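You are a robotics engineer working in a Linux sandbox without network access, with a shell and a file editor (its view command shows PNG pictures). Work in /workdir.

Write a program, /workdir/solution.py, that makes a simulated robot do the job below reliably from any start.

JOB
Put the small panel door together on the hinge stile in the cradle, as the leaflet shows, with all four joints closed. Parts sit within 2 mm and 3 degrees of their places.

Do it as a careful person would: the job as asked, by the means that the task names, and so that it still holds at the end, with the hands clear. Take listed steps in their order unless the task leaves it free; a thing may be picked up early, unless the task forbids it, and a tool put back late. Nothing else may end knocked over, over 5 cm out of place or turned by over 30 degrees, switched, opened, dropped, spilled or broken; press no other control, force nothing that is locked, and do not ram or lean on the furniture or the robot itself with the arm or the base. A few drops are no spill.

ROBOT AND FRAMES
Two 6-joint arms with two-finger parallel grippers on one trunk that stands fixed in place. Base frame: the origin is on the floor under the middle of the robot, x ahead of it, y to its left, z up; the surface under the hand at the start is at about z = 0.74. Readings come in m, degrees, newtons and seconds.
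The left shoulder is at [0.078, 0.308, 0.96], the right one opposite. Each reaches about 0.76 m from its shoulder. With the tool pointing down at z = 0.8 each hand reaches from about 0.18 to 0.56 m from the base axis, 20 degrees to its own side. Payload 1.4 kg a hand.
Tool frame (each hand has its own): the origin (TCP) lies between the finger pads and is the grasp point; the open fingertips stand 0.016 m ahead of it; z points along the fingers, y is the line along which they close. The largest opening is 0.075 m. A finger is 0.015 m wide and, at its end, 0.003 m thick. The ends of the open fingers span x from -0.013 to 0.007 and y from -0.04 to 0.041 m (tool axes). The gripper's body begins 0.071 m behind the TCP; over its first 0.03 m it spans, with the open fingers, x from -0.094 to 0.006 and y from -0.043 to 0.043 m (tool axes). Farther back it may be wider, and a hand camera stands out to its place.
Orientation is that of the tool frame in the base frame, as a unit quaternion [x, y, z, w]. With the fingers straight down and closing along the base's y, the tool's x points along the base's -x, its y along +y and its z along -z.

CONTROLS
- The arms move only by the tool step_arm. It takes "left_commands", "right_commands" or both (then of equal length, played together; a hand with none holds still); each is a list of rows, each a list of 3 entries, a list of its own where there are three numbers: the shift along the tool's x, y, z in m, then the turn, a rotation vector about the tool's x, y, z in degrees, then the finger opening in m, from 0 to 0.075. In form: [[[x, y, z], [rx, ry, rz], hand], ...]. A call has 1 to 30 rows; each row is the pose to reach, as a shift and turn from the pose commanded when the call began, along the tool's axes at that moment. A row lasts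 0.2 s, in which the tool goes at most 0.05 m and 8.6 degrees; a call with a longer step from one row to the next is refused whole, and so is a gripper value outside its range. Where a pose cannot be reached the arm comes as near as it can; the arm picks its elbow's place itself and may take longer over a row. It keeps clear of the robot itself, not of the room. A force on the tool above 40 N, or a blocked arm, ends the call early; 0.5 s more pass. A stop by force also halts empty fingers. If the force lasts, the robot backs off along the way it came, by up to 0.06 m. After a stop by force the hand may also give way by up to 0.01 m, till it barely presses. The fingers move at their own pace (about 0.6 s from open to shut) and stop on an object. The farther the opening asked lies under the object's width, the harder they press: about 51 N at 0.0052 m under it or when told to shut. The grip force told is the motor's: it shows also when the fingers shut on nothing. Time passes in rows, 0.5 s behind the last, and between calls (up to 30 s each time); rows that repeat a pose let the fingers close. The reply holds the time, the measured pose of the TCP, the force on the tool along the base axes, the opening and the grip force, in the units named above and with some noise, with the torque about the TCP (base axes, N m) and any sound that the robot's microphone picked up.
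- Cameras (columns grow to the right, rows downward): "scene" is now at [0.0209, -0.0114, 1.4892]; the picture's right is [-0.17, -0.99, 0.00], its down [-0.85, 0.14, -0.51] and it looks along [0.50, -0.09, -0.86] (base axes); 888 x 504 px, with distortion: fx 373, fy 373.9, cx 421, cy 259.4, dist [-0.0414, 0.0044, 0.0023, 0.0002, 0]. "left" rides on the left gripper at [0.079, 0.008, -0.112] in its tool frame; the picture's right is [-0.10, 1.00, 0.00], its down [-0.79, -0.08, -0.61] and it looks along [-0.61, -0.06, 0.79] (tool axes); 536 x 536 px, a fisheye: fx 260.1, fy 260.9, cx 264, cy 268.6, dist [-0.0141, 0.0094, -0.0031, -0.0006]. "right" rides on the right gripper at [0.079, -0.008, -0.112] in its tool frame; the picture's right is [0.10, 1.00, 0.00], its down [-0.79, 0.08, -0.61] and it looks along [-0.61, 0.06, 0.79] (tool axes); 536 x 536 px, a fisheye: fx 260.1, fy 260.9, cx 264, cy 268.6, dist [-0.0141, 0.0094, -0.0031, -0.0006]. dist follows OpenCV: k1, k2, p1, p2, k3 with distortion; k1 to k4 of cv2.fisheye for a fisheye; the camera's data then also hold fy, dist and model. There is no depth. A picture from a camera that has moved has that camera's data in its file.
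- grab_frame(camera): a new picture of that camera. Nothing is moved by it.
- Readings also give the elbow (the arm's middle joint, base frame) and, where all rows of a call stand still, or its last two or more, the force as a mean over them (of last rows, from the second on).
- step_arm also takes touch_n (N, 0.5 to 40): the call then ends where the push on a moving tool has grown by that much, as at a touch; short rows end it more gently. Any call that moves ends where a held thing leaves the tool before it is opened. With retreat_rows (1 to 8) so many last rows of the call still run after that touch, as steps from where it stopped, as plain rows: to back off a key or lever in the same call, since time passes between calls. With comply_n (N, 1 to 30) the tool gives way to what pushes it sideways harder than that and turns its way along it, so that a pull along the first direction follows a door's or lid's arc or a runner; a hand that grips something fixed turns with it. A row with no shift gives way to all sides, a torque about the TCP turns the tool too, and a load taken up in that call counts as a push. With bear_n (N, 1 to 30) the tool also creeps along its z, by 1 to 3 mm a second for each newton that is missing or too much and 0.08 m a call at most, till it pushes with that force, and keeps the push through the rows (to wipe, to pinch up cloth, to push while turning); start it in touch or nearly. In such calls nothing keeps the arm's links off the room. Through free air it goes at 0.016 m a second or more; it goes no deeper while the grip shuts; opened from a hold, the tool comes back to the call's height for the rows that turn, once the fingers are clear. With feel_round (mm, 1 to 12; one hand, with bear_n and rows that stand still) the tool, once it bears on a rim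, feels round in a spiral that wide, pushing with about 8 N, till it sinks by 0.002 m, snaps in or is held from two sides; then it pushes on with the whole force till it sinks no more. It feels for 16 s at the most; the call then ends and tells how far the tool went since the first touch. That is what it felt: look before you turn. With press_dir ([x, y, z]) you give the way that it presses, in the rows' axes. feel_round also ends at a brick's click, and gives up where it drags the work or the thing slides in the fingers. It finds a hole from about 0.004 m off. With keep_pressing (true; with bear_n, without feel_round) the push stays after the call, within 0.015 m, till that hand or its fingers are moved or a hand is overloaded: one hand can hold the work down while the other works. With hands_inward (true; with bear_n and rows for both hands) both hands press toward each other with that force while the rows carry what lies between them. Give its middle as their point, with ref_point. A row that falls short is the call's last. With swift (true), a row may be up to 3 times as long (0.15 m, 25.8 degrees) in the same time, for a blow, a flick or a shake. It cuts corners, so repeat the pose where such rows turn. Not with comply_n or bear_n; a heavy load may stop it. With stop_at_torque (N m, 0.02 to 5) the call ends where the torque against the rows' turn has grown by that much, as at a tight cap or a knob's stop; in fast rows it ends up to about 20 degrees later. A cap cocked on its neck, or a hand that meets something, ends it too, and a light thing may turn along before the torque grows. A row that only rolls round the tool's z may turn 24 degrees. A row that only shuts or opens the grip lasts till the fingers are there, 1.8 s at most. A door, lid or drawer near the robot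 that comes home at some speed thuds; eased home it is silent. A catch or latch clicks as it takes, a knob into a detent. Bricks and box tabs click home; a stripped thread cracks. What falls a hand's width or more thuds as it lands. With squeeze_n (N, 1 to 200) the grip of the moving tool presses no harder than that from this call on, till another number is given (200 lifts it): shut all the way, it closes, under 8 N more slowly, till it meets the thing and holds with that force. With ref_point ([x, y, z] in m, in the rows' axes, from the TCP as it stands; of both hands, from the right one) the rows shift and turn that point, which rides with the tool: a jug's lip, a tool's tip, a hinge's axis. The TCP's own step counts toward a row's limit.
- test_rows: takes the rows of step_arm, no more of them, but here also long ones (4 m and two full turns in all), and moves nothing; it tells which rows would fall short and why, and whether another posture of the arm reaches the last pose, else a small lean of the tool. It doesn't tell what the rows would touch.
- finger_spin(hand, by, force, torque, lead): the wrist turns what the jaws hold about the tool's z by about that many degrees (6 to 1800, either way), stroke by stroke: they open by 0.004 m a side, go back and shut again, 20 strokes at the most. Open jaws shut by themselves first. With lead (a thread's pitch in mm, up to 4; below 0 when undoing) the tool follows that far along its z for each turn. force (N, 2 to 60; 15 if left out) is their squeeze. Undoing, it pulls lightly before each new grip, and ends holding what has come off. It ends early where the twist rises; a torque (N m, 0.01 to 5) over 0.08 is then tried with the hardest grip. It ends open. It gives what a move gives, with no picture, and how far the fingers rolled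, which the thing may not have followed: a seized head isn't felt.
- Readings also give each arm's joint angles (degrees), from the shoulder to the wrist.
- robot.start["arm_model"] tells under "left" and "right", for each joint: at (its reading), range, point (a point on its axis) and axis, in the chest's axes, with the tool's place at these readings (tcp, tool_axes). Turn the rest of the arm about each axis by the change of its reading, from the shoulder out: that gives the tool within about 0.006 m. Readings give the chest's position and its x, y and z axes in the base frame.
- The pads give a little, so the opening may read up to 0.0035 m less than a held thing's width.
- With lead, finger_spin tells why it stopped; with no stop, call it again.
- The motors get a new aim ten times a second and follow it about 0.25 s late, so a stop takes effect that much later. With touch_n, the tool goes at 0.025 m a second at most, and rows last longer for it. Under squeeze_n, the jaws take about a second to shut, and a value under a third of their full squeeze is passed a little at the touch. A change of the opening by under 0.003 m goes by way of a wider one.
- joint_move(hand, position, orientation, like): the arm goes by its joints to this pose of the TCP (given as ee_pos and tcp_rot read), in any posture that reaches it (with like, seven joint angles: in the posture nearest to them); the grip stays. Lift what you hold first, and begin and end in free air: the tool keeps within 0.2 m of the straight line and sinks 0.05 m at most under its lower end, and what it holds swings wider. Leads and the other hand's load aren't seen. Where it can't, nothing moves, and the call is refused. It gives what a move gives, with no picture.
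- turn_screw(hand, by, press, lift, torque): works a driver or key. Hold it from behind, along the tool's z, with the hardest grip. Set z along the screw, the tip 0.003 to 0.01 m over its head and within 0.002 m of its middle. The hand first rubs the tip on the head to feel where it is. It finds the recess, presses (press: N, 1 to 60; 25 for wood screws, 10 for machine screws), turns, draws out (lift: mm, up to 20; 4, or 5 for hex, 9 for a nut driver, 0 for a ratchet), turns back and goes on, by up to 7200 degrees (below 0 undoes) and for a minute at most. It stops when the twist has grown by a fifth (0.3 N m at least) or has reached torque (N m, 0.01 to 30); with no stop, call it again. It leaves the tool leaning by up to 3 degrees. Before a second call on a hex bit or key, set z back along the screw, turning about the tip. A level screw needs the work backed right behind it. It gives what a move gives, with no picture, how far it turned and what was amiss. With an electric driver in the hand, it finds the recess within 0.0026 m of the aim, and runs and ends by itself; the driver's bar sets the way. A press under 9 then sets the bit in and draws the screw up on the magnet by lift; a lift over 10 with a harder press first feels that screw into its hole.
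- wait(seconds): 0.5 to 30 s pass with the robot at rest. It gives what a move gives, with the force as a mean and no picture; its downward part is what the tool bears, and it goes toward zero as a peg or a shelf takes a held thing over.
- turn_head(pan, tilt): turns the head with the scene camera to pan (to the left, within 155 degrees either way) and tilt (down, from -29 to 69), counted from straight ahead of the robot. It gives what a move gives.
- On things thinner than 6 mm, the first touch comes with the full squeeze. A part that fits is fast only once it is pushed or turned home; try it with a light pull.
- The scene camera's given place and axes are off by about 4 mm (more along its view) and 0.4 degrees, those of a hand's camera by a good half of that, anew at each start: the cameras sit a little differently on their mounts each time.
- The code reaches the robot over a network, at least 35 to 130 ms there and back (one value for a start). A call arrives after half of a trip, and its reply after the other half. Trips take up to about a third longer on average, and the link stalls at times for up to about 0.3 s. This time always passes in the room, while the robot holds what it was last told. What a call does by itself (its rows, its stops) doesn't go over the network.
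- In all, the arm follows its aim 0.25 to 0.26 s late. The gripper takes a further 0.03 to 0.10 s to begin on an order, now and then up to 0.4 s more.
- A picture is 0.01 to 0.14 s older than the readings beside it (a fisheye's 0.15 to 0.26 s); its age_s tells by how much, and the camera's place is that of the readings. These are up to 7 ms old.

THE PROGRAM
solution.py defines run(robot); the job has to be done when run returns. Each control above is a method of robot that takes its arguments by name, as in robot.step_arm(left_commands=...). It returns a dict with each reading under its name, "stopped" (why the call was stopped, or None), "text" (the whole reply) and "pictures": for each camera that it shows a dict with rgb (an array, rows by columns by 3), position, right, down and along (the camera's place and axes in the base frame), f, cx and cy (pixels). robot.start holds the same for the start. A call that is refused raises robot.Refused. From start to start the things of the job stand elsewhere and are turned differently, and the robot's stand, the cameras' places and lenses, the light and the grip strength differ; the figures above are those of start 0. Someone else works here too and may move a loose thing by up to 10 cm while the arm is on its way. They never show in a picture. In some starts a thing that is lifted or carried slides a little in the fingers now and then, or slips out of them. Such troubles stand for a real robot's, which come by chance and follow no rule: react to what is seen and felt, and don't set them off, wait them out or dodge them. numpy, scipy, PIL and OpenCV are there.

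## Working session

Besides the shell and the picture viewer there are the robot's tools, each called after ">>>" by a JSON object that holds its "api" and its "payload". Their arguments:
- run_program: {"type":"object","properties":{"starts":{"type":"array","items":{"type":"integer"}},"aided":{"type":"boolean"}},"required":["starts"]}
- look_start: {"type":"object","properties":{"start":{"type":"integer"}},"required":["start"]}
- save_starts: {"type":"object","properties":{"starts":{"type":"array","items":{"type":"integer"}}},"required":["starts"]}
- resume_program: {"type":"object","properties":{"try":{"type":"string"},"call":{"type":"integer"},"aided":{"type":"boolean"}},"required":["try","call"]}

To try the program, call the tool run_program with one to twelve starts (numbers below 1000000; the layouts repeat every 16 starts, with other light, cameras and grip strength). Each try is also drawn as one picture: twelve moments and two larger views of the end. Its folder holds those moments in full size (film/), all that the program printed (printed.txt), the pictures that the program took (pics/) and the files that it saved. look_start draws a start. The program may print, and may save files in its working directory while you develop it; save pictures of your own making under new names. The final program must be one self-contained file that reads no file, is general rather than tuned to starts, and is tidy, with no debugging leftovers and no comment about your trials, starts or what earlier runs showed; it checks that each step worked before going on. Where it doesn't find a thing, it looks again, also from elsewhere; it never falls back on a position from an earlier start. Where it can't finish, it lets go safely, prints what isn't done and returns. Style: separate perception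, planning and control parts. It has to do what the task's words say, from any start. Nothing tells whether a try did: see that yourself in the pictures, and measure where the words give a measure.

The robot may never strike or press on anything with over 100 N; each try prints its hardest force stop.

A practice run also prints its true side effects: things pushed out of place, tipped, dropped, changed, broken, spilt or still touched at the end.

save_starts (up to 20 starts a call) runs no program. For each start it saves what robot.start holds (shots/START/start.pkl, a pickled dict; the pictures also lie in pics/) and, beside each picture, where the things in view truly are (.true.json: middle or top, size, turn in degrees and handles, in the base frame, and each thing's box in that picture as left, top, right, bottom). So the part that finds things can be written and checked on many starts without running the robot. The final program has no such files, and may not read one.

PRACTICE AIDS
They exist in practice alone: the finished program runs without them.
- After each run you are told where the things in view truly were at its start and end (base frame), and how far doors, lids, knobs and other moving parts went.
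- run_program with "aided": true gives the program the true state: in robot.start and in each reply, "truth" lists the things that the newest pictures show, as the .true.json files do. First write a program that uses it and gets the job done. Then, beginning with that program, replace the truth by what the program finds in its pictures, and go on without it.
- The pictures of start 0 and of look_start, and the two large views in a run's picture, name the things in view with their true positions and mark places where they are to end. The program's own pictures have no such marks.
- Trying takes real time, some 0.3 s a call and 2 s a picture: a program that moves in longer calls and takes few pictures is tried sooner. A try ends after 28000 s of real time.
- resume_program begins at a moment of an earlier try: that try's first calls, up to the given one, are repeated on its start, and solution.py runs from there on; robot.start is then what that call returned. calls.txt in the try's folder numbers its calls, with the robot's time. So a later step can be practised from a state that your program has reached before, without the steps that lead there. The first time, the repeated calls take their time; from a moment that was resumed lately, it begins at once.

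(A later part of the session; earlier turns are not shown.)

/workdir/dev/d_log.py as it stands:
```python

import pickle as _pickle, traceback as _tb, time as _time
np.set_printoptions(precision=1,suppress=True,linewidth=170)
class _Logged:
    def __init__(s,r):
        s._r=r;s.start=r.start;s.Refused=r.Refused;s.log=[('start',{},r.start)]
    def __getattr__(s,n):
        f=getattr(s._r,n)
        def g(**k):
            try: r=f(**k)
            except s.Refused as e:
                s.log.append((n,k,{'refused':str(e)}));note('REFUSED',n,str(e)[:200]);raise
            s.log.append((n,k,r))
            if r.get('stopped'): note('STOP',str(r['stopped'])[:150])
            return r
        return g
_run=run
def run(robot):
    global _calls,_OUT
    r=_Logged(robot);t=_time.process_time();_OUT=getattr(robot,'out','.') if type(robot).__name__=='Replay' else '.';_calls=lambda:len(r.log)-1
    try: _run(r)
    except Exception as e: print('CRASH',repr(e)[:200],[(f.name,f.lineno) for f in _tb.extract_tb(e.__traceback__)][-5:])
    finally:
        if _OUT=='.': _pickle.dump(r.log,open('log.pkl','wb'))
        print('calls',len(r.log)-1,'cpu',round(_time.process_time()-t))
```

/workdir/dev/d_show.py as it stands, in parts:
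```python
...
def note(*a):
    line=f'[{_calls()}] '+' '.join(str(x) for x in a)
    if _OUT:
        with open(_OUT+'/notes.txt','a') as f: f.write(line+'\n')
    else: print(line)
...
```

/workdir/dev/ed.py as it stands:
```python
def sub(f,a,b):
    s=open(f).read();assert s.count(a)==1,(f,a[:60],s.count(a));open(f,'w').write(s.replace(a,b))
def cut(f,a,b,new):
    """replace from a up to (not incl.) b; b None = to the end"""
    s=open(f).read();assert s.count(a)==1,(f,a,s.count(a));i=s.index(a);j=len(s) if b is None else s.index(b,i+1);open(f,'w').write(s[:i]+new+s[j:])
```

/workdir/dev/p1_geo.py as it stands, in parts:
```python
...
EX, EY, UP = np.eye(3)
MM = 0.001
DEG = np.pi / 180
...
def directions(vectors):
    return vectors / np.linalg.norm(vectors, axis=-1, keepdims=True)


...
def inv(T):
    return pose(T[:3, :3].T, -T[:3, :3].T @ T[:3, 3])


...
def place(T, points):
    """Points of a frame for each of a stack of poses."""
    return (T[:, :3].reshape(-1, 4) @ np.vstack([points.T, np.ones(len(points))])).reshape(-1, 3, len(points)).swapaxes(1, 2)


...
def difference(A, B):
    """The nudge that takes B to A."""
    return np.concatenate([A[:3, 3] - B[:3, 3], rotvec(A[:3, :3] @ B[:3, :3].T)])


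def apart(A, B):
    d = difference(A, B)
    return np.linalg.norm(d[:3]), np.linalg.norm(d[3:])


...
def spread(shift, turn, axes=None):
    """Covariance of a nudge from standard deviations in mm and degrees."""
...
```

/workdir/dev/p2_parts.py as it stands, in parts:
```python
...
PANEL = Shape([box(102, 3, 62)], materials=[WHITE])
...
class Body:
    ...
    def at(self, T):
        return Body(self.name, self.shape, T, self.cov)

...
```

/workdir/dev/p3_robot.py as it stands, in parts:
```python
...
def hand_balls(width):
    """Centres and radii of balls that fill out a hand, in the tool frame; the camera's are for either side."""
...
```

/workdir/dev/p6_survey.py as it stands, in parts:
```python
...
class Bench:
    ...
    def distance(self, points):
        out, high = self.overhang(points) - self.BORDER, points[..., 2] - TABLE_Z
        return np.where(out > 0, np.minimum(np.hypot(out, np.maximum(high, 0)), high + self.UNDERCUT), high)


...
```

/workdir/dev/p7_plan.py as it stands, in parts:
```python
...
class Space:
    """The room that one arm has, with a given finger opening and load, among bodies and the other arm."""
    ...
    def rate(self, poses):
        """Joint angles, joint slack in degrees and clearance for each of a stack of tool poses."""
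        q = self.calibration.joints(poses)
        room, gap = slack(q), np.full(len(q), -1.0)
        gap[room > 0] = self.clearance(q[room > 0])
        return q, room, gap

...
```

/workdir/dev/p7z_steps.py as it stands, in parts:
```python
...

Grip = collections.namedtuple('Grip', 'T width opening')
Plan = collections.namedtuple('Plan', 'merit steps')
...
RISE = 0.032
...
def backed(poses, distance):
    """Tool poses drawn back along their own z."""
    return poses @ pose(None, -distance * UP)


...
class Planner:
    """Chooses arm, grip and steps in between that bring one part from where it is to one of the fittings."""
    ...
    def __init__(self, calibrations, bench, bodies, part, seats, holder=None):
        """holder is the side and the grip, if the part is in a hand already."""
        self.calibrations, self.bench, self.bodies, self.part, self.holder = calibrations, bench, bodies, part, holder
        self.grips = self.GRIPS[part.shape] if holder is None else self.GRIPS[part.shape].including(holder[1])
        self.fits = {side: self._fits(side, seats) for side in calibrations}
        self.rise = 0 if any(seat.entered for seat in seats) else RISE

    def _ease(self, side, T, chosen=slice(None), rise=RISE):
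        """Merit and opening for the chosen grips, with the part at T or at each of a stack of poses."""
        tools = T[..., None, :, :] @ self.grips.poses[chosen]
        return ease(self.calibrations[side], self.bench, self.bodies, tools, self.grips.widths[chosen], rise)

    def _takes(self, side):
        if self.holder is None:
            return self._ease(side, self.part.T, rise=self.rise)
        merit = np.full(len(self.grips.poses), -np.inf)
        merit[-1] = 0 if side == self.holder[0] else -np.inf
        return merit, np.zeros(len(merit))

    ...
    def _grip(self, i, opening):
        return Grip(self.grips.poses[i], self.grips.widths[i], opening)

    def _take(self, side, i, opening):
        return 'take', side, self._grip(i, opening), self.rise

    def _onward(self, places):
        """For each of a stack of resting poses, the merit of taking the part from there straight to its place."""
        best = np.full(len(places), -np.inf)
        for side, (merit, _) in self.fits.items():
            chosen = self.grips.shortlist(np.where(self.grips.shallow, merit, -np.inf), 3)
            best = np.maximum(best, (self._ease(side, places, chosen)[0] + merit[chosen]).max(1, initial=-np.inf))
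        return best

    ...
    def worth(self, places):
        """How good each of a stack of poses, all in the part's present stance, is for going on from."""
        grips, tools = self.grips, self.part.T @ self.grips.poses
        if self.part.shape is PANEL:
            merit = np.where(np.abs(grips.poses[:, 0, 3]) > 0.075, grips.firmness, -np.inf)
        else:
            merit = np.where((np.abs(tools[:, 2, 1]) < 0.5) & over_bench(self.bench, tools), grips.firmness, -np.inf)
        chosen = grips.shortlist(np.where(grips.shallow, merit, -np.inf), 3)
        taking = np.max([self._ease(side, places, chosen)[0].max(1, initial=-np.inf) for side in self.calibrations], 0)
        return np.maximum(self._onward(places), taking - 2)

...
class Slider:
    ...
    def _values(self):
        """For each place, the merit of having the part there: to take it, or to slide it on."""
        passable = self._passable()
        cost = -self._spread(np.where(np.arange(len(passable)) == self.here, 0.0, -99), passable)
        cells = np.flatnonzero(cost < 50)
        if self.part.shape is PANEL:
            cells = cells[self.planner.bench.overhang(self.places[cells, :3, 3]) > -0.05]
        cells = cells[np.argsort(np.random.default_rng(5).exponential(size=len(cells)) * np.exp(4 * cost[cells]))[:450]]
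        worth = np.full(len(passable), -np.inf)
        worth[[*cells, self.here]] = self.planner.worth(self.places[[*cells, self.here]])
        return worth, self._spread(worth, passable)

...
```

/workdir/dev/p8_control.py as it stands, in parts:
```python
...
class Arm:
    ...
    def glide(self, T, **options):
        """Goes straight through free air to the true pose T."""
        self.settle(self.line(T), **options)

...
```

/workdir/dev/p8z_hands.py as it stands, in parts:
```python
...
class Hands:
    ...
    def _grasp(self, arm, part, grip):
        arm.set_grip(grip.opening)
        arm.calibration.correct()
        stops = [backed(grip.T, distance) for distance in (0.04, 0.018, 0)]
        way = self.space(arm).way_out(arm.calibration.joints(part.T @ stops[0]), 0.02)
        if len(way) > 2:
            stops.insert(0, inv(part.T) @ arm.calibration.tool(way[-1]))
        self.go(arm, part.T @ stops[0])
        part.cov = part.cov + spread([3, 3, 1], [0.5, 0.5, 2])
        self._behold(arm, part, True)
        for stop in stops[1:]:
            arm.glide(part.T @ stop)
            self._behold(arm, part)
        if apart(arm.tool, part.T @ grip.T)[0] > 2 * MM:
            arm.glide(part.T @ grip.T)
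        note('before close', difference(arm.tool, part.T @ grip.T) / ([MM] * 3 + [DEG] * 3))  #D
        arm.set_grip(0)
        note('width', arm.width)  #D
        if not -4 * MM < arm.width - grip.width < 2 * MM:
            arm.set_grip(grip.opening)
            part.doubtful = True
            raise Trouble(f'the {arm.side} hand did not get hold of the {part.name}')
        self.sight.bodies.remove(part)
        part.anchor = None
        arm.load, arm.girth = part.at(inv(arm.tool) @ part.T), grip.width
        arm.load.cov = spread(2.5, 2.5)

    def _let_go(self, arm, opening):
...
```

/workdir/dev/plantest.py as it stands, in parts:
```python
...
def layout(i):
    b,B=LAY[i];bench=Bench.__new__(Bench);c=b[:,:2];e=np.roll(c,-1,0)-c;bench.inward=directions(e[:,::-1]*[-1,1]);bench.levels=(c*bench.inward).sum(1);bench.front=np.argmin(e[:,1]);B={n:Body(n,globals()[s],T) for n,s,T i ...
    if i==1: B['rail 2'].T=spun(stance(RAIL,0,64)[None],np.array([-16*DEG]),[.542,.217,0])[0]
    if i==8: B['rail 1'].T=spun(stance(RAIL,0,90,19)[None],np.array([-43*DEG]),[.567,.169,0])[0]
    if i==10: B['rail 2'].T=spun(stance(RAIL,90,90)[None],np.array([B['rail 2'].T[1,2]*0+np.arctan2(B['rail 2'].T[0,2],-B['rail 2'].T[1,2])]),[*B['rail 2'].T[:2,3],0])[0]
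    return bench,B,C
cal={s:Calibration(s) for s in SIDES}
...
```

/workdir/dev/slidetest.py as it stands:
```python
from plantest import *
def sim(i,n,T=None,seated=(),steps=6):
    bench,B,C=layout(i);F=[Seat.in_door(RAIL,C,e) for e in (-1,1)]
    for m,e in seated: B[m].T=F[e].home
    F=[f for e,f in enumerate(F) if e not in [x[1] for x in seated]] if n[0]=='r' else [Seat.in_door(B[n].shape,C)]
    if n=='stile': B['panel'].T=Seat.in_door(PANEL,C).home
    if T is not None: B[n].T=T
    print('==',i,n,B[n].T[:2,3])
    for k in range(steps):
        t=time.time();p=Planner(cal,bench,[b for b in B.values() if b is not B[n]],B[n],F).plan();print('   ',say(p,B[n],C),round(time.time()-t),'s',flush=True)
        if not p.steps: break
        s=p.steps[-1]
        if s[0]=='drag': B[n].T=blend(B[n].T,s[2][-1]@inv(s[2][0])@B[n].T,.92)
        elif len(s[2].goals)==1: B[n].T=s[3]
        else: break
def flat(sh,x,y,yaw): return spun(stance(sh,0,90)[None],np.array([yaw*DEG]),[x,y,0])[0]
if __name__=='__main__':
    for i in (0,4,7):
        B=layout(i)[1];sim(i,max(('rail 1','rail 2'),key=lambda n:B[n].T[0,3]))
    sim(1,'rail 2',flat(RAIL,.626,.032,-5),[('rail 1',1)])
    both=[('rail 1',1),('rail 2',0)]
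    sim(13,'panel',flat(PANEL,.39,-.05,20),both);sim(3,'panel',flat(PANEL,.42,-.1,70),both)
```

```bash
cd /workdir/dev; cat > t.py <<'E'
from slidetest import *
bench,B,C=layout(2);G=Planner.GRIPS[PANEL];c=cal['right'];sp=Space(c,bench,[],.034)
lv=bench.levels.copy()
for xf in (.30,.35):
 bench.levels=lv.copy();bench.levels[bench.front]=xf
 for pitch in (0,15,30):
  for yaw in (0,30,150):
   row=[]
   for y in (-.55,-.45,-.35,-.15,0,.1,.2,.3):
    T=flat(PANEL,xf+.022,y,yaw);tools=T@G.poses
    # lean the tool about the level axis across it
    ax=np.cross(UP,tools[:,:3,2]);R=Rotation.from_rotvec(ax*pitch*DEG).as_matrix();tools=tools.copy();tools[:,:3,:3]=R@tools[:,:3,:3]
    q,room,gap=sp.rate(tools);ok=(room>2)&(gap>.004);row.append(f'{ok.sum()}/{room[ok].max(initial=0):.0f}')
   print(xf,pitch,yaw,row)
E
python t.py
```

```text
0.3 0 0 ['0/0', '0/0', '0/0', '0/0', '0/0', '0/0', '0/0', '0/0']
0.3 0 30 ['0/0', '0/0', '0/0', '0/0', '0/0', '0/0', '0/0', '0/0']
0.3 0 150 ['0/0', '0/0', '0/0', '0/0', '0/0', '0/0', '0/0', '0/0']
0.3 15 0 ['320/21', '224/27', '165/23', '4/8', '0/0', '0/0', '36/13', '48/25']
0.3 15 30 ['322/24', '308/25', '168/26', '18/10', '0/0', '0/0', '3/7', '23/20']
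0.3 15 150 ['228/21', '217/25', '135/18', '0/0', '0/0', '0/0', '16/9', '15/25']
0.3 30 0 ['395/37', '239/37', '137/35', '50/12', '0/0', '13/15', '37/20', '46/22']
0.3 30 30 ['438/41', '317/38', '83/37', '53/14', '0/0', '5/7', '25/18', '33/22']
0.3 30 150 ['319/35', '201/38', '62/14', '43/13', '0/0', '11/17', '21/22', '18/23']
0.35 0 0 ['0/0', '0/0', '0/0', '0/0', '0/0', '0/0', '0/0', '15/10']
0.35 0 30 ['0/0', '0/0', '0/0', '0/0', '0/0', '0/0', '0/0', '19/10']
0.35 0 150 ['0/0', '0/0', '0/0', '0/0', '0/0', '0/0', '0/0', '38/18']
0.35 15 0 ['294/24', '249/22', '226/24', '69/19', '3/14', '8/6', '92/15', '115/27']
0.35 15 30 ['296/25', '314/22', '269/23', '115/21', '14/16', '1/4', '71/12', '124/27']
0.35 15 150 ['223/21', '234/23', '255/24', '106/21', '12/14', '3/5', '102/19', '100/29']
0.35 30 0 ['422/41', '277/35', '182/37', '121/32', '37/28', '102/22', '126/32', '137/34']
0.35 30 30 ['441/42', '367/36', '218/37', '168/34', '68/30', '148/24', '185/37', '178/38']
0.35 30 150 ['332/38', '260/36', '159/38', '181/33', '125/30', '144/25', '147/37', '138/32']
```

```bash
cd /workdir/dev; cat > e.py <<'E'
from ed import *
f='p7z_steps.py'
sub(f,"Grip = collections.namedtuple('Grip', 'T width opening')","Grip = collections.namedtuple('Grip', 'T width opening askew', defaults=[None])")
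sub(f,"""        self.rise = 0 if any(seat.entered for seat in seats) else RISE

    def _ease(self, side, T, chosen=slice(None), rise=RISE):
        \"\"\"Merit and opening for the chosen grips, with the part at T or at each of a stack of poses.\"\"\"
        tools = T[..., None, :, :] @ self.grips.poses[chosen]
""","""        self.flat = part.shape is PANEL and abs(part.T[2, 1]) > 0.96 and holder is None
        self.rise = 0 if any(seat.entered for seat in seats) else 0.07 if self.flat else RISE
        self.approaches, self.possible = self._askew() if self.flat else (self.grips.poses, np.ones(len(self.grips.poses), bool))

    def _askew(self):
        \"\"\"No hand gets level with a panel that lies flat, so it comes from a little above; the panel swings into line on lifting.\"\"\"
        up, poses = self.part.T[2, :3], self.grips.poses.copy()
        lean = np.maximum(17 * DEG + np.arcsin(poses[:, :3, 2] @ up), 0)
        poses[:, :3, :3] = Rotation.from_rotvec(directions(np.cross(up, poses[:, :3, 2])) * lean[:, None]).as_matrix() @ poses[:, :3, :3]
        centres, radii = hand_balls(0.034)
        return poses, (self.part.at(np.eye(4)).distance(place(poses, centres)) - radii).min(1) > 5 * MM

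    def _ease(self, side, T, chosen=slice(None), rise=RISE, taking=False):
        \"\"\"Merit and opening for the chosen grips, with the part at T or at each of a stack of poses.\"\"\"
        tools = T[..., None, :, :] @ (self.approaches if taking else self.grips.poses)[chosen]
""")
sub(f,"            return self._ease(side, self.part.T, rise=self.rise)\n","            merit, opening = self._ease(side, self.part.T, rise=self.rise, taking=True)\n            return np.where(self.possible, merit, -np.inf), opening\n")
sub(f,"        return 'take', side, self._grip(i, opening), self.rise","        return 'take', side, self._grip(i, opening)._replace(askew=self.approaches[i] if self.flat else None), self.rise")
sub(f,"""            merit = np.where(np.abs(grips.poses[:, 0, 3]) > 0.075, grips.firmness, -np.inf)
""","""            merit = np.where(self.possible & (np.abs(grips.poses[:, 0, 3]) > 0.075), grips.firmness, -np.inf)
""")
sub(f,"self._ease(side, places, chosen)[0].max(1, initial=-np.inf) for side in self.calibrations], 0)\n        return np.maximum(self._onward(places), taking - 2)",
      "self._ease(side, places, chosen, self.rise, True)[0].max(1, initial=-np.inf) for side in self.calibrations], 0)\n        return taking - 2 if self.flat else np.maximum(self._onward(places), taking - 2)")
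sub(f,"""        cells = cells[np.argsort(np.random.default_rng(5).exponential(size=len(cells)) * np.exp(4 * cost[cells]))[:450]]
""","""        cells = cells[np.argsort(np.random.default_rng(5).exponential(size=len(cells)) * np.exp(4 * cost[cells]))[:400]]
""")
sub(f,"[cells, :3, 3]) > -0.05]","[cells, :3, 3]) > -0.04]")
f='p8z_hands.py'
sub(f,"stops = [backed(grip.T, distance) for distance in (0.04, 0.018, 0)]","askew = grip.askew is not None\n        stops = [backed(grip.askew if askew else grip.T, distance) for distance in (0.04, 0.018, 0)]")
sub(f,"""        if apart(arm.tool, part.T @ grip.T)[0] > 2 * MM:
            arm.glide(part.T @ grip.T)
        note('before close', difference(arm.tool, part.T @ grip.T)""","""        if apart(arm.tool, part.T @ stops[-1])[0] > 2 * MM:
            arm.glide(part.T @ stops[-1])
        note('before close', difference(arm.tool, part.T @ stops[-1])""")
sub(f,"arm.width - grip.width < 2 * MM:","arm.width - grip.width < (12 if askew else 2) * MM:")
sub(f,"part.at(inv(arm.tool) @ part.T), grip.width\n        arm.load.cov = spread(2.5, 2.5)\n","part.at(inv(grip.T) if askew else inv(arm.tool) @ part.T), grip.width\n")
E
python e.py; cat > t.py <<'E'
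from slidetest import *
both=[('rail 1',1),('rail 2',0)]
sim(13,'panel',flat(PANEL,.37,-.02,90),both);sim(3,'panel',flat(PANEL,.40,-.1,0),both);sim(2,'panel',flat(PANEL,.36,-.3,80),both);sim(12,'panel',flat(PANEL,.45,-.1,80),both)
E
python t.py
```

```text
== 13 panel [ 0.37 -0.02]
    -4.2 drag l by [-30. 195.  30.] tilt 0 w0.055 12 s
    -3.3 drag l by [-15.  75.  15.] tilt 43 w0.055 10 s
    -2.3 take l w6/34 at[ 42   0 -51] tilt90; HAND [ 0.46 -0.08  1.06] to w6 at[-38   0  58]; fit r x0.0 z[-9  0 -5] short 0 2 s
== 3 panel [ 0.4 -0.1]
    -3.3 drag l by [-30. -75.  15.] tilt 43 w0.055 6 s
    -2.9 take l w6/34 at[-61   0 -26] tilt90; HAND [ 0.46 -0.08  1.06] to w6 at[-55   0  56]; fit r x-0.0 z[-10   0  -3] short 25 2 s
== 2 panel [ 0.36 -0.3 ]
    -3.2 drag r by [-30.   0.  30.] tilt 20 w0.055 9 s
    -2.4 take l w6/34 at[ 86   0 -43] tilt90; HAND [0.45 0.11 1.04] to w6 at[-39   0  57]; fit r x-0.0 z[-9  0 -4] short 12 2 s
== 12 panel [ 0.45 -0.1 ]
    -2.9 drag l by [-30.  -0. -15.] tilt 33 w0.055 11 s
    -2.7 take r w6/34 at[-61   0 -53] tilt90; HAND [0.45 0.06 0.97] to w6 at[55  0 46]; fit l x0.0 z[10  0 -1] short 40 1 s
```

```bash
cd /workdir/dev; ls; wc -l p*.py; cat build.sh; ls ../runs | tail -30
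```

```text
build.sh
col.py
d_log.py
d_show.py
dv.py
e.py
e1.py
e2.py
e3.py
e4.py
e5.py
e6.py
e7.py
e8.py
ed.py
geo.py
kin0.py
layouts.pkl
mklay.py
mont.py
n.sh
ov.py
p1_geo.py
p2_parts.py
p3_robot.py
p4_vision.py
p5_calib.py
p6_survey.py
p6z_sight.py
p7_plan.py
p7z_steps.py
p8_control.py
p8z_hands.py
p9_job.py
plantest.py
probe.py
replay.py
slidetest.py
slips.py
t.py
t2.py
v.py
vis0.py
   115 p1_geo.py
   179 p2_parts.py
   123 p3_robot.py
   292 p4_vision.py
    71 p5_calib.py
   175 p6_survey.py
   148 p6z_sight.py
   161 p7_plan.py
   448 p7z_steps.py
   118 p8_control.py
   259 p8z_hands.py
   220 p9_job.py
    21 plantest.py
    60 probe.py
  2390 total
#!/bin/bash
# build.sh            -> final solution
# build.sh dev [x.py] -> dev solution: parts + extra files + logging wrapper
cd /workdir/dev
if [ $# -eq 0 ]; then cat $(LC_ALL=C ls p[0-9]*_*.py) | grep -v '#D$' | python -c "import sys;print(sys.stdin.read().rstrip())" > ../solution.py
else shift; cat $(LC_ALL=C ls p[0-9]*_*.py) d_show.py "$@" d_log.py > ../solution.py; fi
python -m py_compile ../solution.py && wc -l ../solution.py; rm -rf ../__pycache__
006_start21
006_start22
006_start23
006_start24
006_start25
006_start26
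006_start27
007_start28
007_start29
007_start30
007_start31
008_start38
008_start45
009_start34
010_start34
011_start34
012_start34
013_start39
014_start29
014_start34
015_start29
015_start34
016_start48
016_start49
016_start50
016_start51
016_start52
016_start53
016_start54
016_start55
```

```bash
cd /workdir/dev; cat p1_geo.py p2_parts.py p3_robot.py
```

```text
"""Assembles the panel door: both rails into the hinge stile, the panel between them, the plain stile on top."""
import collections
import contextlib
import copy
import itertools

import cv2
import numpy as np
from scipy import ndimage
from scipy.spatial.transform import Rotation


class Trouble(Exception):
    """A step could not be planned or did not work."""


# ======================================================================================================
# Geometry
# ======================================================================================================

EX, EY, UP = np.eye(3)
MM = 0.001
DEG = np.pi / 180


def unit(v):
    v = np.asarray(v, float)
    return v / np.linalg.norm(v)


def directions(vectors):
    return vectors / np.linalg.norm(vectors, axis=-1, keepdims=True)


def pose(R=None, p=(0, 0, 0)):
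    T = np.eye(4)
    if R is not None:
        T[:3, :3] = R
    T[:3, 3] = p
    return T


def inv(T):
    return pose(T[:3, :3].T, -T[:3, :3].T @ T[:3, 3])


def rot(vector):
    return cv2.Rodrigues(np.asarray(vector, float))[0]


def rotvec(T):
    R = T[:3, :3]
    v = np.array([R[2, 1] - R[1, 2], R[0, 2] - R[2, 0], R[1, 0] - R[0, 1]]) / 2
    s, c = np.linalg.norm(v), (np.trace(R) - 1) / 2
    if c < -0.99:
        return Rotation.from_matrix(R).as_rotvec()
    return v * np.arctan2(s, c) / s if s > 1e-12 else v


def apply(T, points):
    return np.asarray(points, float) @ T[:3, :3].T + T[:3, 3]


def place(T, points):
    """Points of a frame for each of a stack of poses."""
    return (T[:, :3].reshape(-1, 4) @ np.vstack([points.T, np.ones(len(points))])).reshape(-1, 3, len(points)).swapaxes(1, 2)


def shifted(T, d):
    return pose(T[:3, :3], T[:3, 3] + d)


def turned(T, vector, about):
    R = rot(vector)
    return pose(R @ T[:3, :3], about + R @ (T[:3, 3] - about))


def nudged(T, d):
    """T shifted by d[:3] and turned about its own origin by d[3:], both along the base axes."""
    return pose(rot(d[3:]) @ T[:3, :3], T[:3, 3] + d[:3])


def difference(A, B):
    """The nudge that takes B to A."""
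    return np.concatenate([A[:3, 3] - B[:3, 3], rotvec(A[:3, :3] @ B[:3, :3].T)])


def apart(A, B):
    d = difference(A, B)
    return np.linalg.norm(d[:3]), np.linalg.norm(d[3:])


def blend(A, B, s):
    return nudged(A, s * difference(B, A))


def frame(p, z, y):
    z = unit(z)
    y = unit(np.asarray(y, float) - z * np.dot(y, z))
    return pose(np.column_stack([np.cross(y, z), y, z]), p)


def skew(v):
    return np.array([[0, -v[2], v[1]], [v[2], 0, -v[0]], [-v[1], v[0], 0]])


def spread(shift, turn, axes=None):
    """Covariance of a nudge from standard deviations in mm and degrees."""
    cov = np.diag(np.concatenate([np.ones(3) * shift * MM, np.ones(3) * turn * DEG]) ** 2)
    if axes is None:
        return cov
    Q = np.kron(np.eye(2), axes[:3, :3])
    return Q @ cov @ Q.T


# ======================================================================================================
# The parts and their shapes
# ======================================================================================================

TABLE_Z = 0.74
WOOD, RED, WHITE = range(3)


def box(x, y, z):
    """Two corners from three ranges in mm; a single number stands for a range symmetric about zero."""
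    return np.array([(-r, r) if np.isscalar(r) else r for r in (x, y, z)], float).T * MM


class Shape:
    """Blocks with slots cut out of them, kept as solid boxes and as sample points on edges and faces."""

    def __init__(self, blocks, slots=(), materials=None):
        self.blocks = np.array(blocks)
        self.slots = np.array(slots).reshape(-1, 2, 3)
        self.materials = np.array(materials or [WOOD] * len(blocks))
        self.bounds = np.array([self.blocks[:, 0].min(0), self.blocks[:, 1].max(0)])
        self.corners = np.array([list(itertools.product(*block.T)) for block in self.blocks])
        grid = [np.unique(np.concatenate([self.blocks, self.slots])[:, :, k].round(7)) for k in range(3)]
        middles = np.stack(np.meshgrid(*[(g[1:] + g[:-1]) / 2 for g in grid], indexing='ij'), -1)
        solid = self._within(self.blocks, middles).any(-1) & ~self._within(self.slots, middles).any(-1)
        self.boxes = self._merge(grid, solid.copy())
        self.lines = list(self._lines(grid, np.pad(solid, 1)))
        self._sample_edges()
        self._sample_faces()

    @staticmethod
    def _within(boxes, points):
        return ((points[..., None, :] > boxes[:, 0]) & (points[..., None, :] < boxes[:, 1])).all(-1)

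    @staticmethod
    def _merge(grid, solid):
        boxes = []
        while solid.any():
            lo = np.argwhere(solid)[0]
            hi = lo + 1
            for k in range(3):
                while hi[k] < solid.shape[k]:
                    more = hi + np.eye(3, dtype=int)[k]
                    if not solid[tuple(map(slice, lo, more))].all():
                        break
                    hi = more
            solid[tuple(map(slice, lo, hi))] = False
            boxes.append([[grid[k][c[k]] for k in range(3)] for c in (lo, hi)])
        return np.array(boxes)

    @staticmethod
    def _lines(grid, solid):
        """Yields each edge as its two ends, the normals of its two faces and whether it is convex."""
        axis = np.eye(3)
        for k in range(3):
            a, b = (k + 1) % 3, (k + 2) % 3
            cells = np.transpose(solid, (a, b, k))
            for i, j in itertools.product(range(len(grid[a])), range(len(grid[b]))):
                base, start = axis[a] * grid[a][i] + axis[b] * grid[b][j], 0
                for around, run in itertools.groupby(map(tuple, cells[i:i + 2, j:j + 2, 1:-1].reshape(4, -1).T)):
                    end = start + len(list(run))
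                    if sum(around) in (1, 3):
                        convex = sum(around) == 1
                        odd, s = around.index(convex), 1 if convex else -1
                        yield (base + axis[k] * grid[k][start], base + axis[k] * grid[k][end],
                               s * axis[a] * (1 - 2 * (odd // 2)), s * axis[b] * (1 - 2 * (odd % 2)), convex)
                    start = end

    def _material_at(self, point):
        return self.materials[self._within(self.blocks, point).argmax()]

    def _sample_edges(self):
        rows, e = [], 0.2 * MM
        for number, (p, q, n1, n2, convex) in enumerate(self.lines):
            middle, length = (p + q) / 2, np.linalg.norm(q - p)
            if convex:
                slotted = [self._within(self.slots, middle + e * (a - b)).any()
                           and self._within(self.blocks, middle + e * (a - b)).any() for a, b in ((n1, n2), (n2, n1))]
                if all(slotted):
                    continue
                dark = n1 * slotted[0] + n2 * slotted[1]
                material = self._material_at(middle - e * (n1 + n2))
            else:
                first, second = self._material_at(middle + e * (n1 - n2)), self._material_at(middle + e * (n2 - n1))
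                if first == second:
                    continue
                dark, material = np.zeros(3), min(first, second)
                if first != material:
                    n1, n2 = n2, n1
            count = max(1, int((length - 2 * MM) / (1.5 * MM)))
            for i in range(count):
                s = 0.5 + (i - (count - 1) / 2) * 1.5 * MM / length
                rows.append([*(p + s * (q - p)), *unit(q - p), *n1, *n2, *dark, convex, material, number, i - count // 2])
        rows = np.array(rows)
        self.points, self.along, self.n1, self.n2, self.dark = (rows[:, 3 * i:3 * i + 3] for i in range(5))
        self.convex = rows[:, 15] > 0
        self.material, self.line, self.order = rows[:, 16:].astype(int).T

    def _sample_faces(self):
        rows = []
        for (lo, hi), material in zip(self.blocks, self.materials):
            ticks = [np.linspace(a, b, 2 * max(1, round((b - a) / (9 * MM))) + 1)[1::2] for a, b in zip(lo, hi)]
            for k, side in itertools.product(range(3), (0, 1)):
                normal = np.eye(3)[k] * (2 * side - 1)
                face = ticks[:k] + [[(lo, hi)[side][k]]] + ticks[k + 1:]
                rows += [[*p, *normal, material] for p in itertools.product(*face)]
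        rows = np.array(rows)
        outside = ~self._within(self.blocks, rows[:, :3] + 0.1 * MM * rows[:, 3:6]).any(-1)
        rows = rows[outside & ~self._within(self.slots, rows[:, :3] - 0.1 * MM * rows[:, 3:6]).any(-1)]
        rows = np.random.default_rng(0).permutation(rows)[:300]
        self.skin, self.skin_normal, self.skin_material = rows[:, :3], rows[:, 3:6], rows[:, 6].astype(int)


CRADLE = Shape([box(165, 40, (-57, -23)), box(140, 9.5, (-23, 0))], [box(132.3, 3.4, (-8, 1))], [RED, WOOD])
RAIL = Shape([box(22.5, 9.5, 55), box(14.5, 3.1, 76.8)], [box((14.5, 23), 3.4, 56)])
PANEL = Shape([box(102, 3, 62)], materials=[WHITE])
STILE = Shape([box(140, 9.5, 22.5)], [box(132.3, 3.4, (-23, -14.5))])
RAIL_REST = Shape([box(45, 75, 15)], [box(16.5, (36, 44), (-8, 16)), box(16.5, (-44, -36), (-8, 16))])
PANEL_REST = Shape([box(60, 75, 15)], [box(61, (36, 44), (-7, 16)), box(61, (-50.5, -29.5), (3, 16))])
FULL_REST = Shape([box(60, 75, 15), box(102, (37, 43), (-7, 117)), box(140, (-49.5, -30.5), (3, 48))], materials=[WOOD, WHITE, WOOD])
SLOTS = {PANEL: np.array([0, 40, 55]) * MM, STILE: np.array([0, -40, 25.5]) * MM}
LEAFLET = Shape([box(213, 1, (-50, 255))], materials=[WHITE])
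LEAFLET_STAND = Shape([box(213, (-1, 70), (-50, 255))], materials=[WHITE])
THINGS = {'cradle': CRADLE, 'leaflet': LEAFLET, 'panel rest': PANEL_REST, 'rail rest': RAIL_REST,
          'panel': PANEL, 'stile': STILE, 'rail 1': RAIL, 'rail 2': RAIL}


def stance(shape, roll=0, pitch=0, lift=0):
    """The pose of a shape on the bench, turned about its own z by roll and then about the base's x by pitch."""
    R = rot(EX * pitch * DEG) @ rot(UP * roll * DEG)
    return pose(R, UP * (TABLE_Z + lift * MM - (shape.corners @ R[2]).min()))


LEANS = (58, 68, 78)
STANCES = {CRADLE: [stance(CRADLE)], RAIL_REST: [stance(RAIL_REST)], PANEL_REST: [stance(PANEL_REST)],
           FULL_REST: [stance(FULL_REST)], LEAFLET: [stance(LEAFLET, pitch=-31)],
           RAIL: [stance(RAIL, 0, 90), stance(RAIL, 90, 90), stance(RAIL), stance(RAIL, 0, 90, 19), stance(RAIL, 0, 90, 32),
                  stance(RAIL, 90, 72)] + [stance(RAIL, 0, pitch) for pitch in LEANS],
           PANEL: [stance(PANEL, lift=8), stance(PANEL, 0, 90)] + [stance(PANEL, 0, pitch) for pitch in LEANS],
           STILE: [stance(STILE, lift=18), stance(STILE), stance(STILE, 0, 90), stance(STILE, 0, 90, 20)]}


class Body:
    """A thing with its estimated pose and the covariance of that; a seated part is anchored to its place."""

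    def __init__(self, name, shape, T, cov=None):
        self.name, self.shape, self.T = name, shape, T
        self.cov = spread(3, 2) if cov is None else cov
        self.marks, self.grooved, self.doubtful, self.anchor = [], False, False, None

    def at(self, T):
        return Body(self.name, self.shape, T, self.cov)

    @property
    def corners(self):
        return apply(self.T, self.shape.corners.reshape(-1, 3))

    def _local(self, points):
        back = inv(self.T).astype(np.float32)
        return back[:3, :3] @ np.reshape(points, (-1, 3)).astype(np.float32, copy=False).T + back[:3, 3:]

    def distance(self, points):
        """Signed distance of each point from the outline, with the slots taken as filled."""
        local, nearest = self._local(points), np.inf
        for lo, hi in self.shape.blocks[..., None].astype(np.float32):
            d = np.maximum(lo - local, local - hi)
            nearest = np.minimum(nearest, np.sqrt((np.maximum(d, 0) ** 2).sum(0)) + np.minimum(d.max(0), 0))
        return nearest.reshape(points.shape[:-1])

    def hides(self, eye, points):
        """Which of the points lie behind solid wood as seen from the eye."""
        eye = self._local(eye)
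        ray = self._local(points) - eye
        ray = np.where(np.abs(ray) < 1e-9, 1e-9, ray)
        a, b = (self.shape.boxes[..., None].swapaxes(0, 1).astype(np.float32) - eye) / ray
        enter, leave = np.minimum(a, b).max(1), np.maximum(a, b).min(1)
        return ((enter < leave) & (enter < 1) & (leave > 0)).any(0)


# ======================================================================================================
# The robot's build: kinematics and outline
# ======================================================================================================

SIDES = {'left': 1.0, 'right': -1.0}
Q_LOW = np.array([-148, -88, 2, -88, 2, -118]) * DEG
Q_HIGH = np.array([173, 118, 175, 88, 178, 118]) * DEG
STIFFNESS = np.array([80, 80, 80, 10, 10, 10.0])
UPPER_ARM, FOREARM, FOREARM_SET = 0.264, np.hypot(0.245, 0.06), np.arctan2(0.06, 0.245)
WRIST = np.array([-0.044, 0, -0.1663])
CAMERA_BALLS = np.array([(x, 0, -122, 13) for x in (0, 25, 50)] + [(84, y, -120, 24) for y in (-6, 6)]) * MM
HAND_BLOCKS = Shape([box((-94, 6), 43, (-170, -63)), box((-55, 7), 40, (-63, -25))])
OPEN = 0.075


def forward(side, q):
    """The tool's pose for joint angles or a stack of them."""
    s, q = SIDES[side], np.asarray(q)
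    c, n, zero = np.cos(q[..., 0:1]), -s * np.sin(q[..., 0:1]), 0 * q[..., 0:1]
    out, across = np.concatenate([c, n, zero], -1), np.concatenate([-n, c, zero], -1)

    def toward(angle):
        return out * np.sin(angle) + UP * np.cos(angle)

    pitch, swing, roll = q[..., 1:4].sum(-1, keepdims=True), s * (q[..., 4:5] - np.pi / 2), -s * q[..., 5:6]
    z = toward(pitch) * np.cos(swing) + across * np.sin(swing)
    under = toward(pitch + np.pi / 2)
    x = under * np.cos(roll) + np.cross(z, under) * np.sin(roll)
    wrist = ([.06, .3 * s, .96] + .02 * out + UPPER_ARM * toward(q[..., 1:2])
             + FOREARM * toward(q[..., 1:2] + q[..., 2:3] - FOREARM_SET) + .074 * toward(pitch))
    T = np.zeros(q.shape[:-1] + (4, 4))
    T[..., :3, :] = np.stack([x, np.cross(z, x), z, wrist - WRIST[0] * x - WRIST[2] * z], -1)
    T[..., 3, 3] = 1
    return T


def jacobian(side, q, point=None):
    """Nudge of a point riding with the tool, the TCP by default, per radian of each joint."""
    T, *moved = forward(side, q + np.vstack([np.zeros(6), 1e-6 * np.eye(6)]))
    rider = np.eye(4) if point is None else inv(T) @ pose(None, point)
    return np.array([difference(M @ rider, T @ rider) for M in moved]).T / 1e-6


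def joints(side, T):
    """Joint angles for a tool pose or a stack of them; NaN where the arm is too short."""
    s = SIDES[side]
    x, z = T[..., :3, 0], T[..., :3, 2]
    w = T[..., :3, 3] + T[..., :3, :3] @ WRIST - [.06, .3 * s, .96]
    heading = np.arctan2(w[..., 1], w[..., 0])
    c, n = np.cos(heading), np.sin(heading)
    pitch = np.arctan2(-z[..., 2], z[..., 0] * c + z[..., 1] * n)
    swing = np.arcsin(np.clip(z[..., 1] * c - z[..., 0] * n, -1, 1))
    top = np.stack([c * np.sin(pitch), n * np.sin(pitch), np.cos(pitch)], -1)
    roll = np.arctan2(-(np.cross(top, x) * z).sum(-1), -(top * x).sum(-1))
    out = np.hypot(w[..., 0], w[..., 1]) - .02 - .074 * np.cos(pitch)
    high = w[..., 2] + .074 * np.sin(pitch)
    d = np.hypot(out, high)
    d = np.where((d < UPPER_ARM + FOREARM - 1e-6) & (d > 0.05), d, np.nan)
    shoulder = np.arctan2(out, high) - np.arccos((UPPER_ARM ** 2 + d * d - FOREARM ** 2) / (2 * UPPER_ARM * d))
    elbow = np.pi - np.arccos((UPPER_ARM ** 2 + FOREARM ** 2 - d * d) / (2 * UPPER_ARM * FOREARM)) + FOREARM_SET
    return np.stack([-s * heading, shoulder, elbow, pitch - shoulder - elbow + np.pi / 2, np.pi / 2 + s * swing, -s * roll], -1)


def slack(q):
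    """Degrees that the joints have left to their limits, the stretched elbow included."""
    room = np.minimum(q - Q_LOW, Q_HIGH - q)
    room[..., 2] = np.minimum(room[..., 2], 0.5 * (q[..., 2] - FOREARM_SET) - 6 * DEG)
    return np.nan_to_num(room.min(-1) / DEG, nan=-99.0)


def camera_mount(side):
    s = SIDES[side]
    return frame([0.079, 0.0083 * s, -0.1125], [-0.6077, -0.0588 * s, 0.792], [-0.7884, -0.0749 * s, -0.6105])


def hand_outline(width):
    """Convex pieces of the fingers and the gripper's body, as corner points in the tool frame."""
    def section(s, z, back, thick):
        return [(x, s * (width / 2 / MM + y), z) for x in (-back, 7) for y in (0, thick)]

    pieces = []
    for s in (1, -1):
        pieces += [section(s, 16, 8, 3) + section(s, -25, 42, 11), section(s, -25, 42, 11) + section(s, -62, 70, 24) + section(s, -70, 75, 24)]
    pieces.append(list(itertools.product((-94, 6), (-43, 43), (-63, -95))))
    pieces.append(list(itertools.product((-74, -14), (-30, 30), (-95, -170))))
    return [np.array(piece) * MM for piece in pieces]


def wire(corners, count=5):
    """Points along all chords of a convex piece, so that its outline stays right in a fisheye."""
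    return np.vstack([np.linspace(a, b, count) for a, b in itertools.combinations(corners, 2)])


def hand_balls(width):
    """Centres and radii of balls that fill out a hand, in the tool frame; the camera's are for either side."""
    balls = []
    for s in (1, -1):
        for z, back, thick in ((14.5, 8, 3), (4, 17, 5), (-8, 28, 7), (-25, 42, 11), (-42, 55, 16), (-60, 70, 24)):
            r = thick / 2
            balls += [(x, s * (width / 2 / MM + r), z, r) for x in np.linspace(r - back, 7 - r, 2 if z > 0 else 3)]
    balls += [(x, y, -77, 15) for x in (-80, -56, -32, -8) for y in (-31, 0, 31)]
    balls += [(-44, 0, z, 33) for z in (-112, -140, -166)]
    balls = np.vstack([np.array(balls) * MM, CAMERA_BALLS])
    return balls[:, :3], balls[:, 3]


def arm_balls(side, q):
    """Centres and radii of balls along the links, for a stack of joint angles."""
    s = SIDES[side]
    out = np.stack([np.cos(q[:, 0]), -s * np.sin(q[:, 0]), 0 * q[:, 0]], -1)

    def toward(angle):
        return out * np.sin(angle)[:, None] + UP * np.cos(angle)[:, None]

    shoulder = [.06, .3 * s, .96] + .02 * out
    elbow = shoulder + UPPER_ARM * toward(q[:, 1])
    wrist = elbow + FOREARM * toward(q[:, 1] + q[:, 2] - FOREARM_SET)
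    pitch = q[:, 1:4].sum(1)
    swivel = wrist + .074 * toward(pitch) + .05 * toward(pitch - np.pi / 2)
    centres = [(shoulder + elbow) / 2, elbow] + [elbow + k * (wrist - elbow) for k in (.25, .5, .75, 1)] + [(wrist + swivel) / 2, swivel]
    return np.stack(centres, 1), np.array([.05, .06, .05, .045, .04, .042, .042, .04])
```

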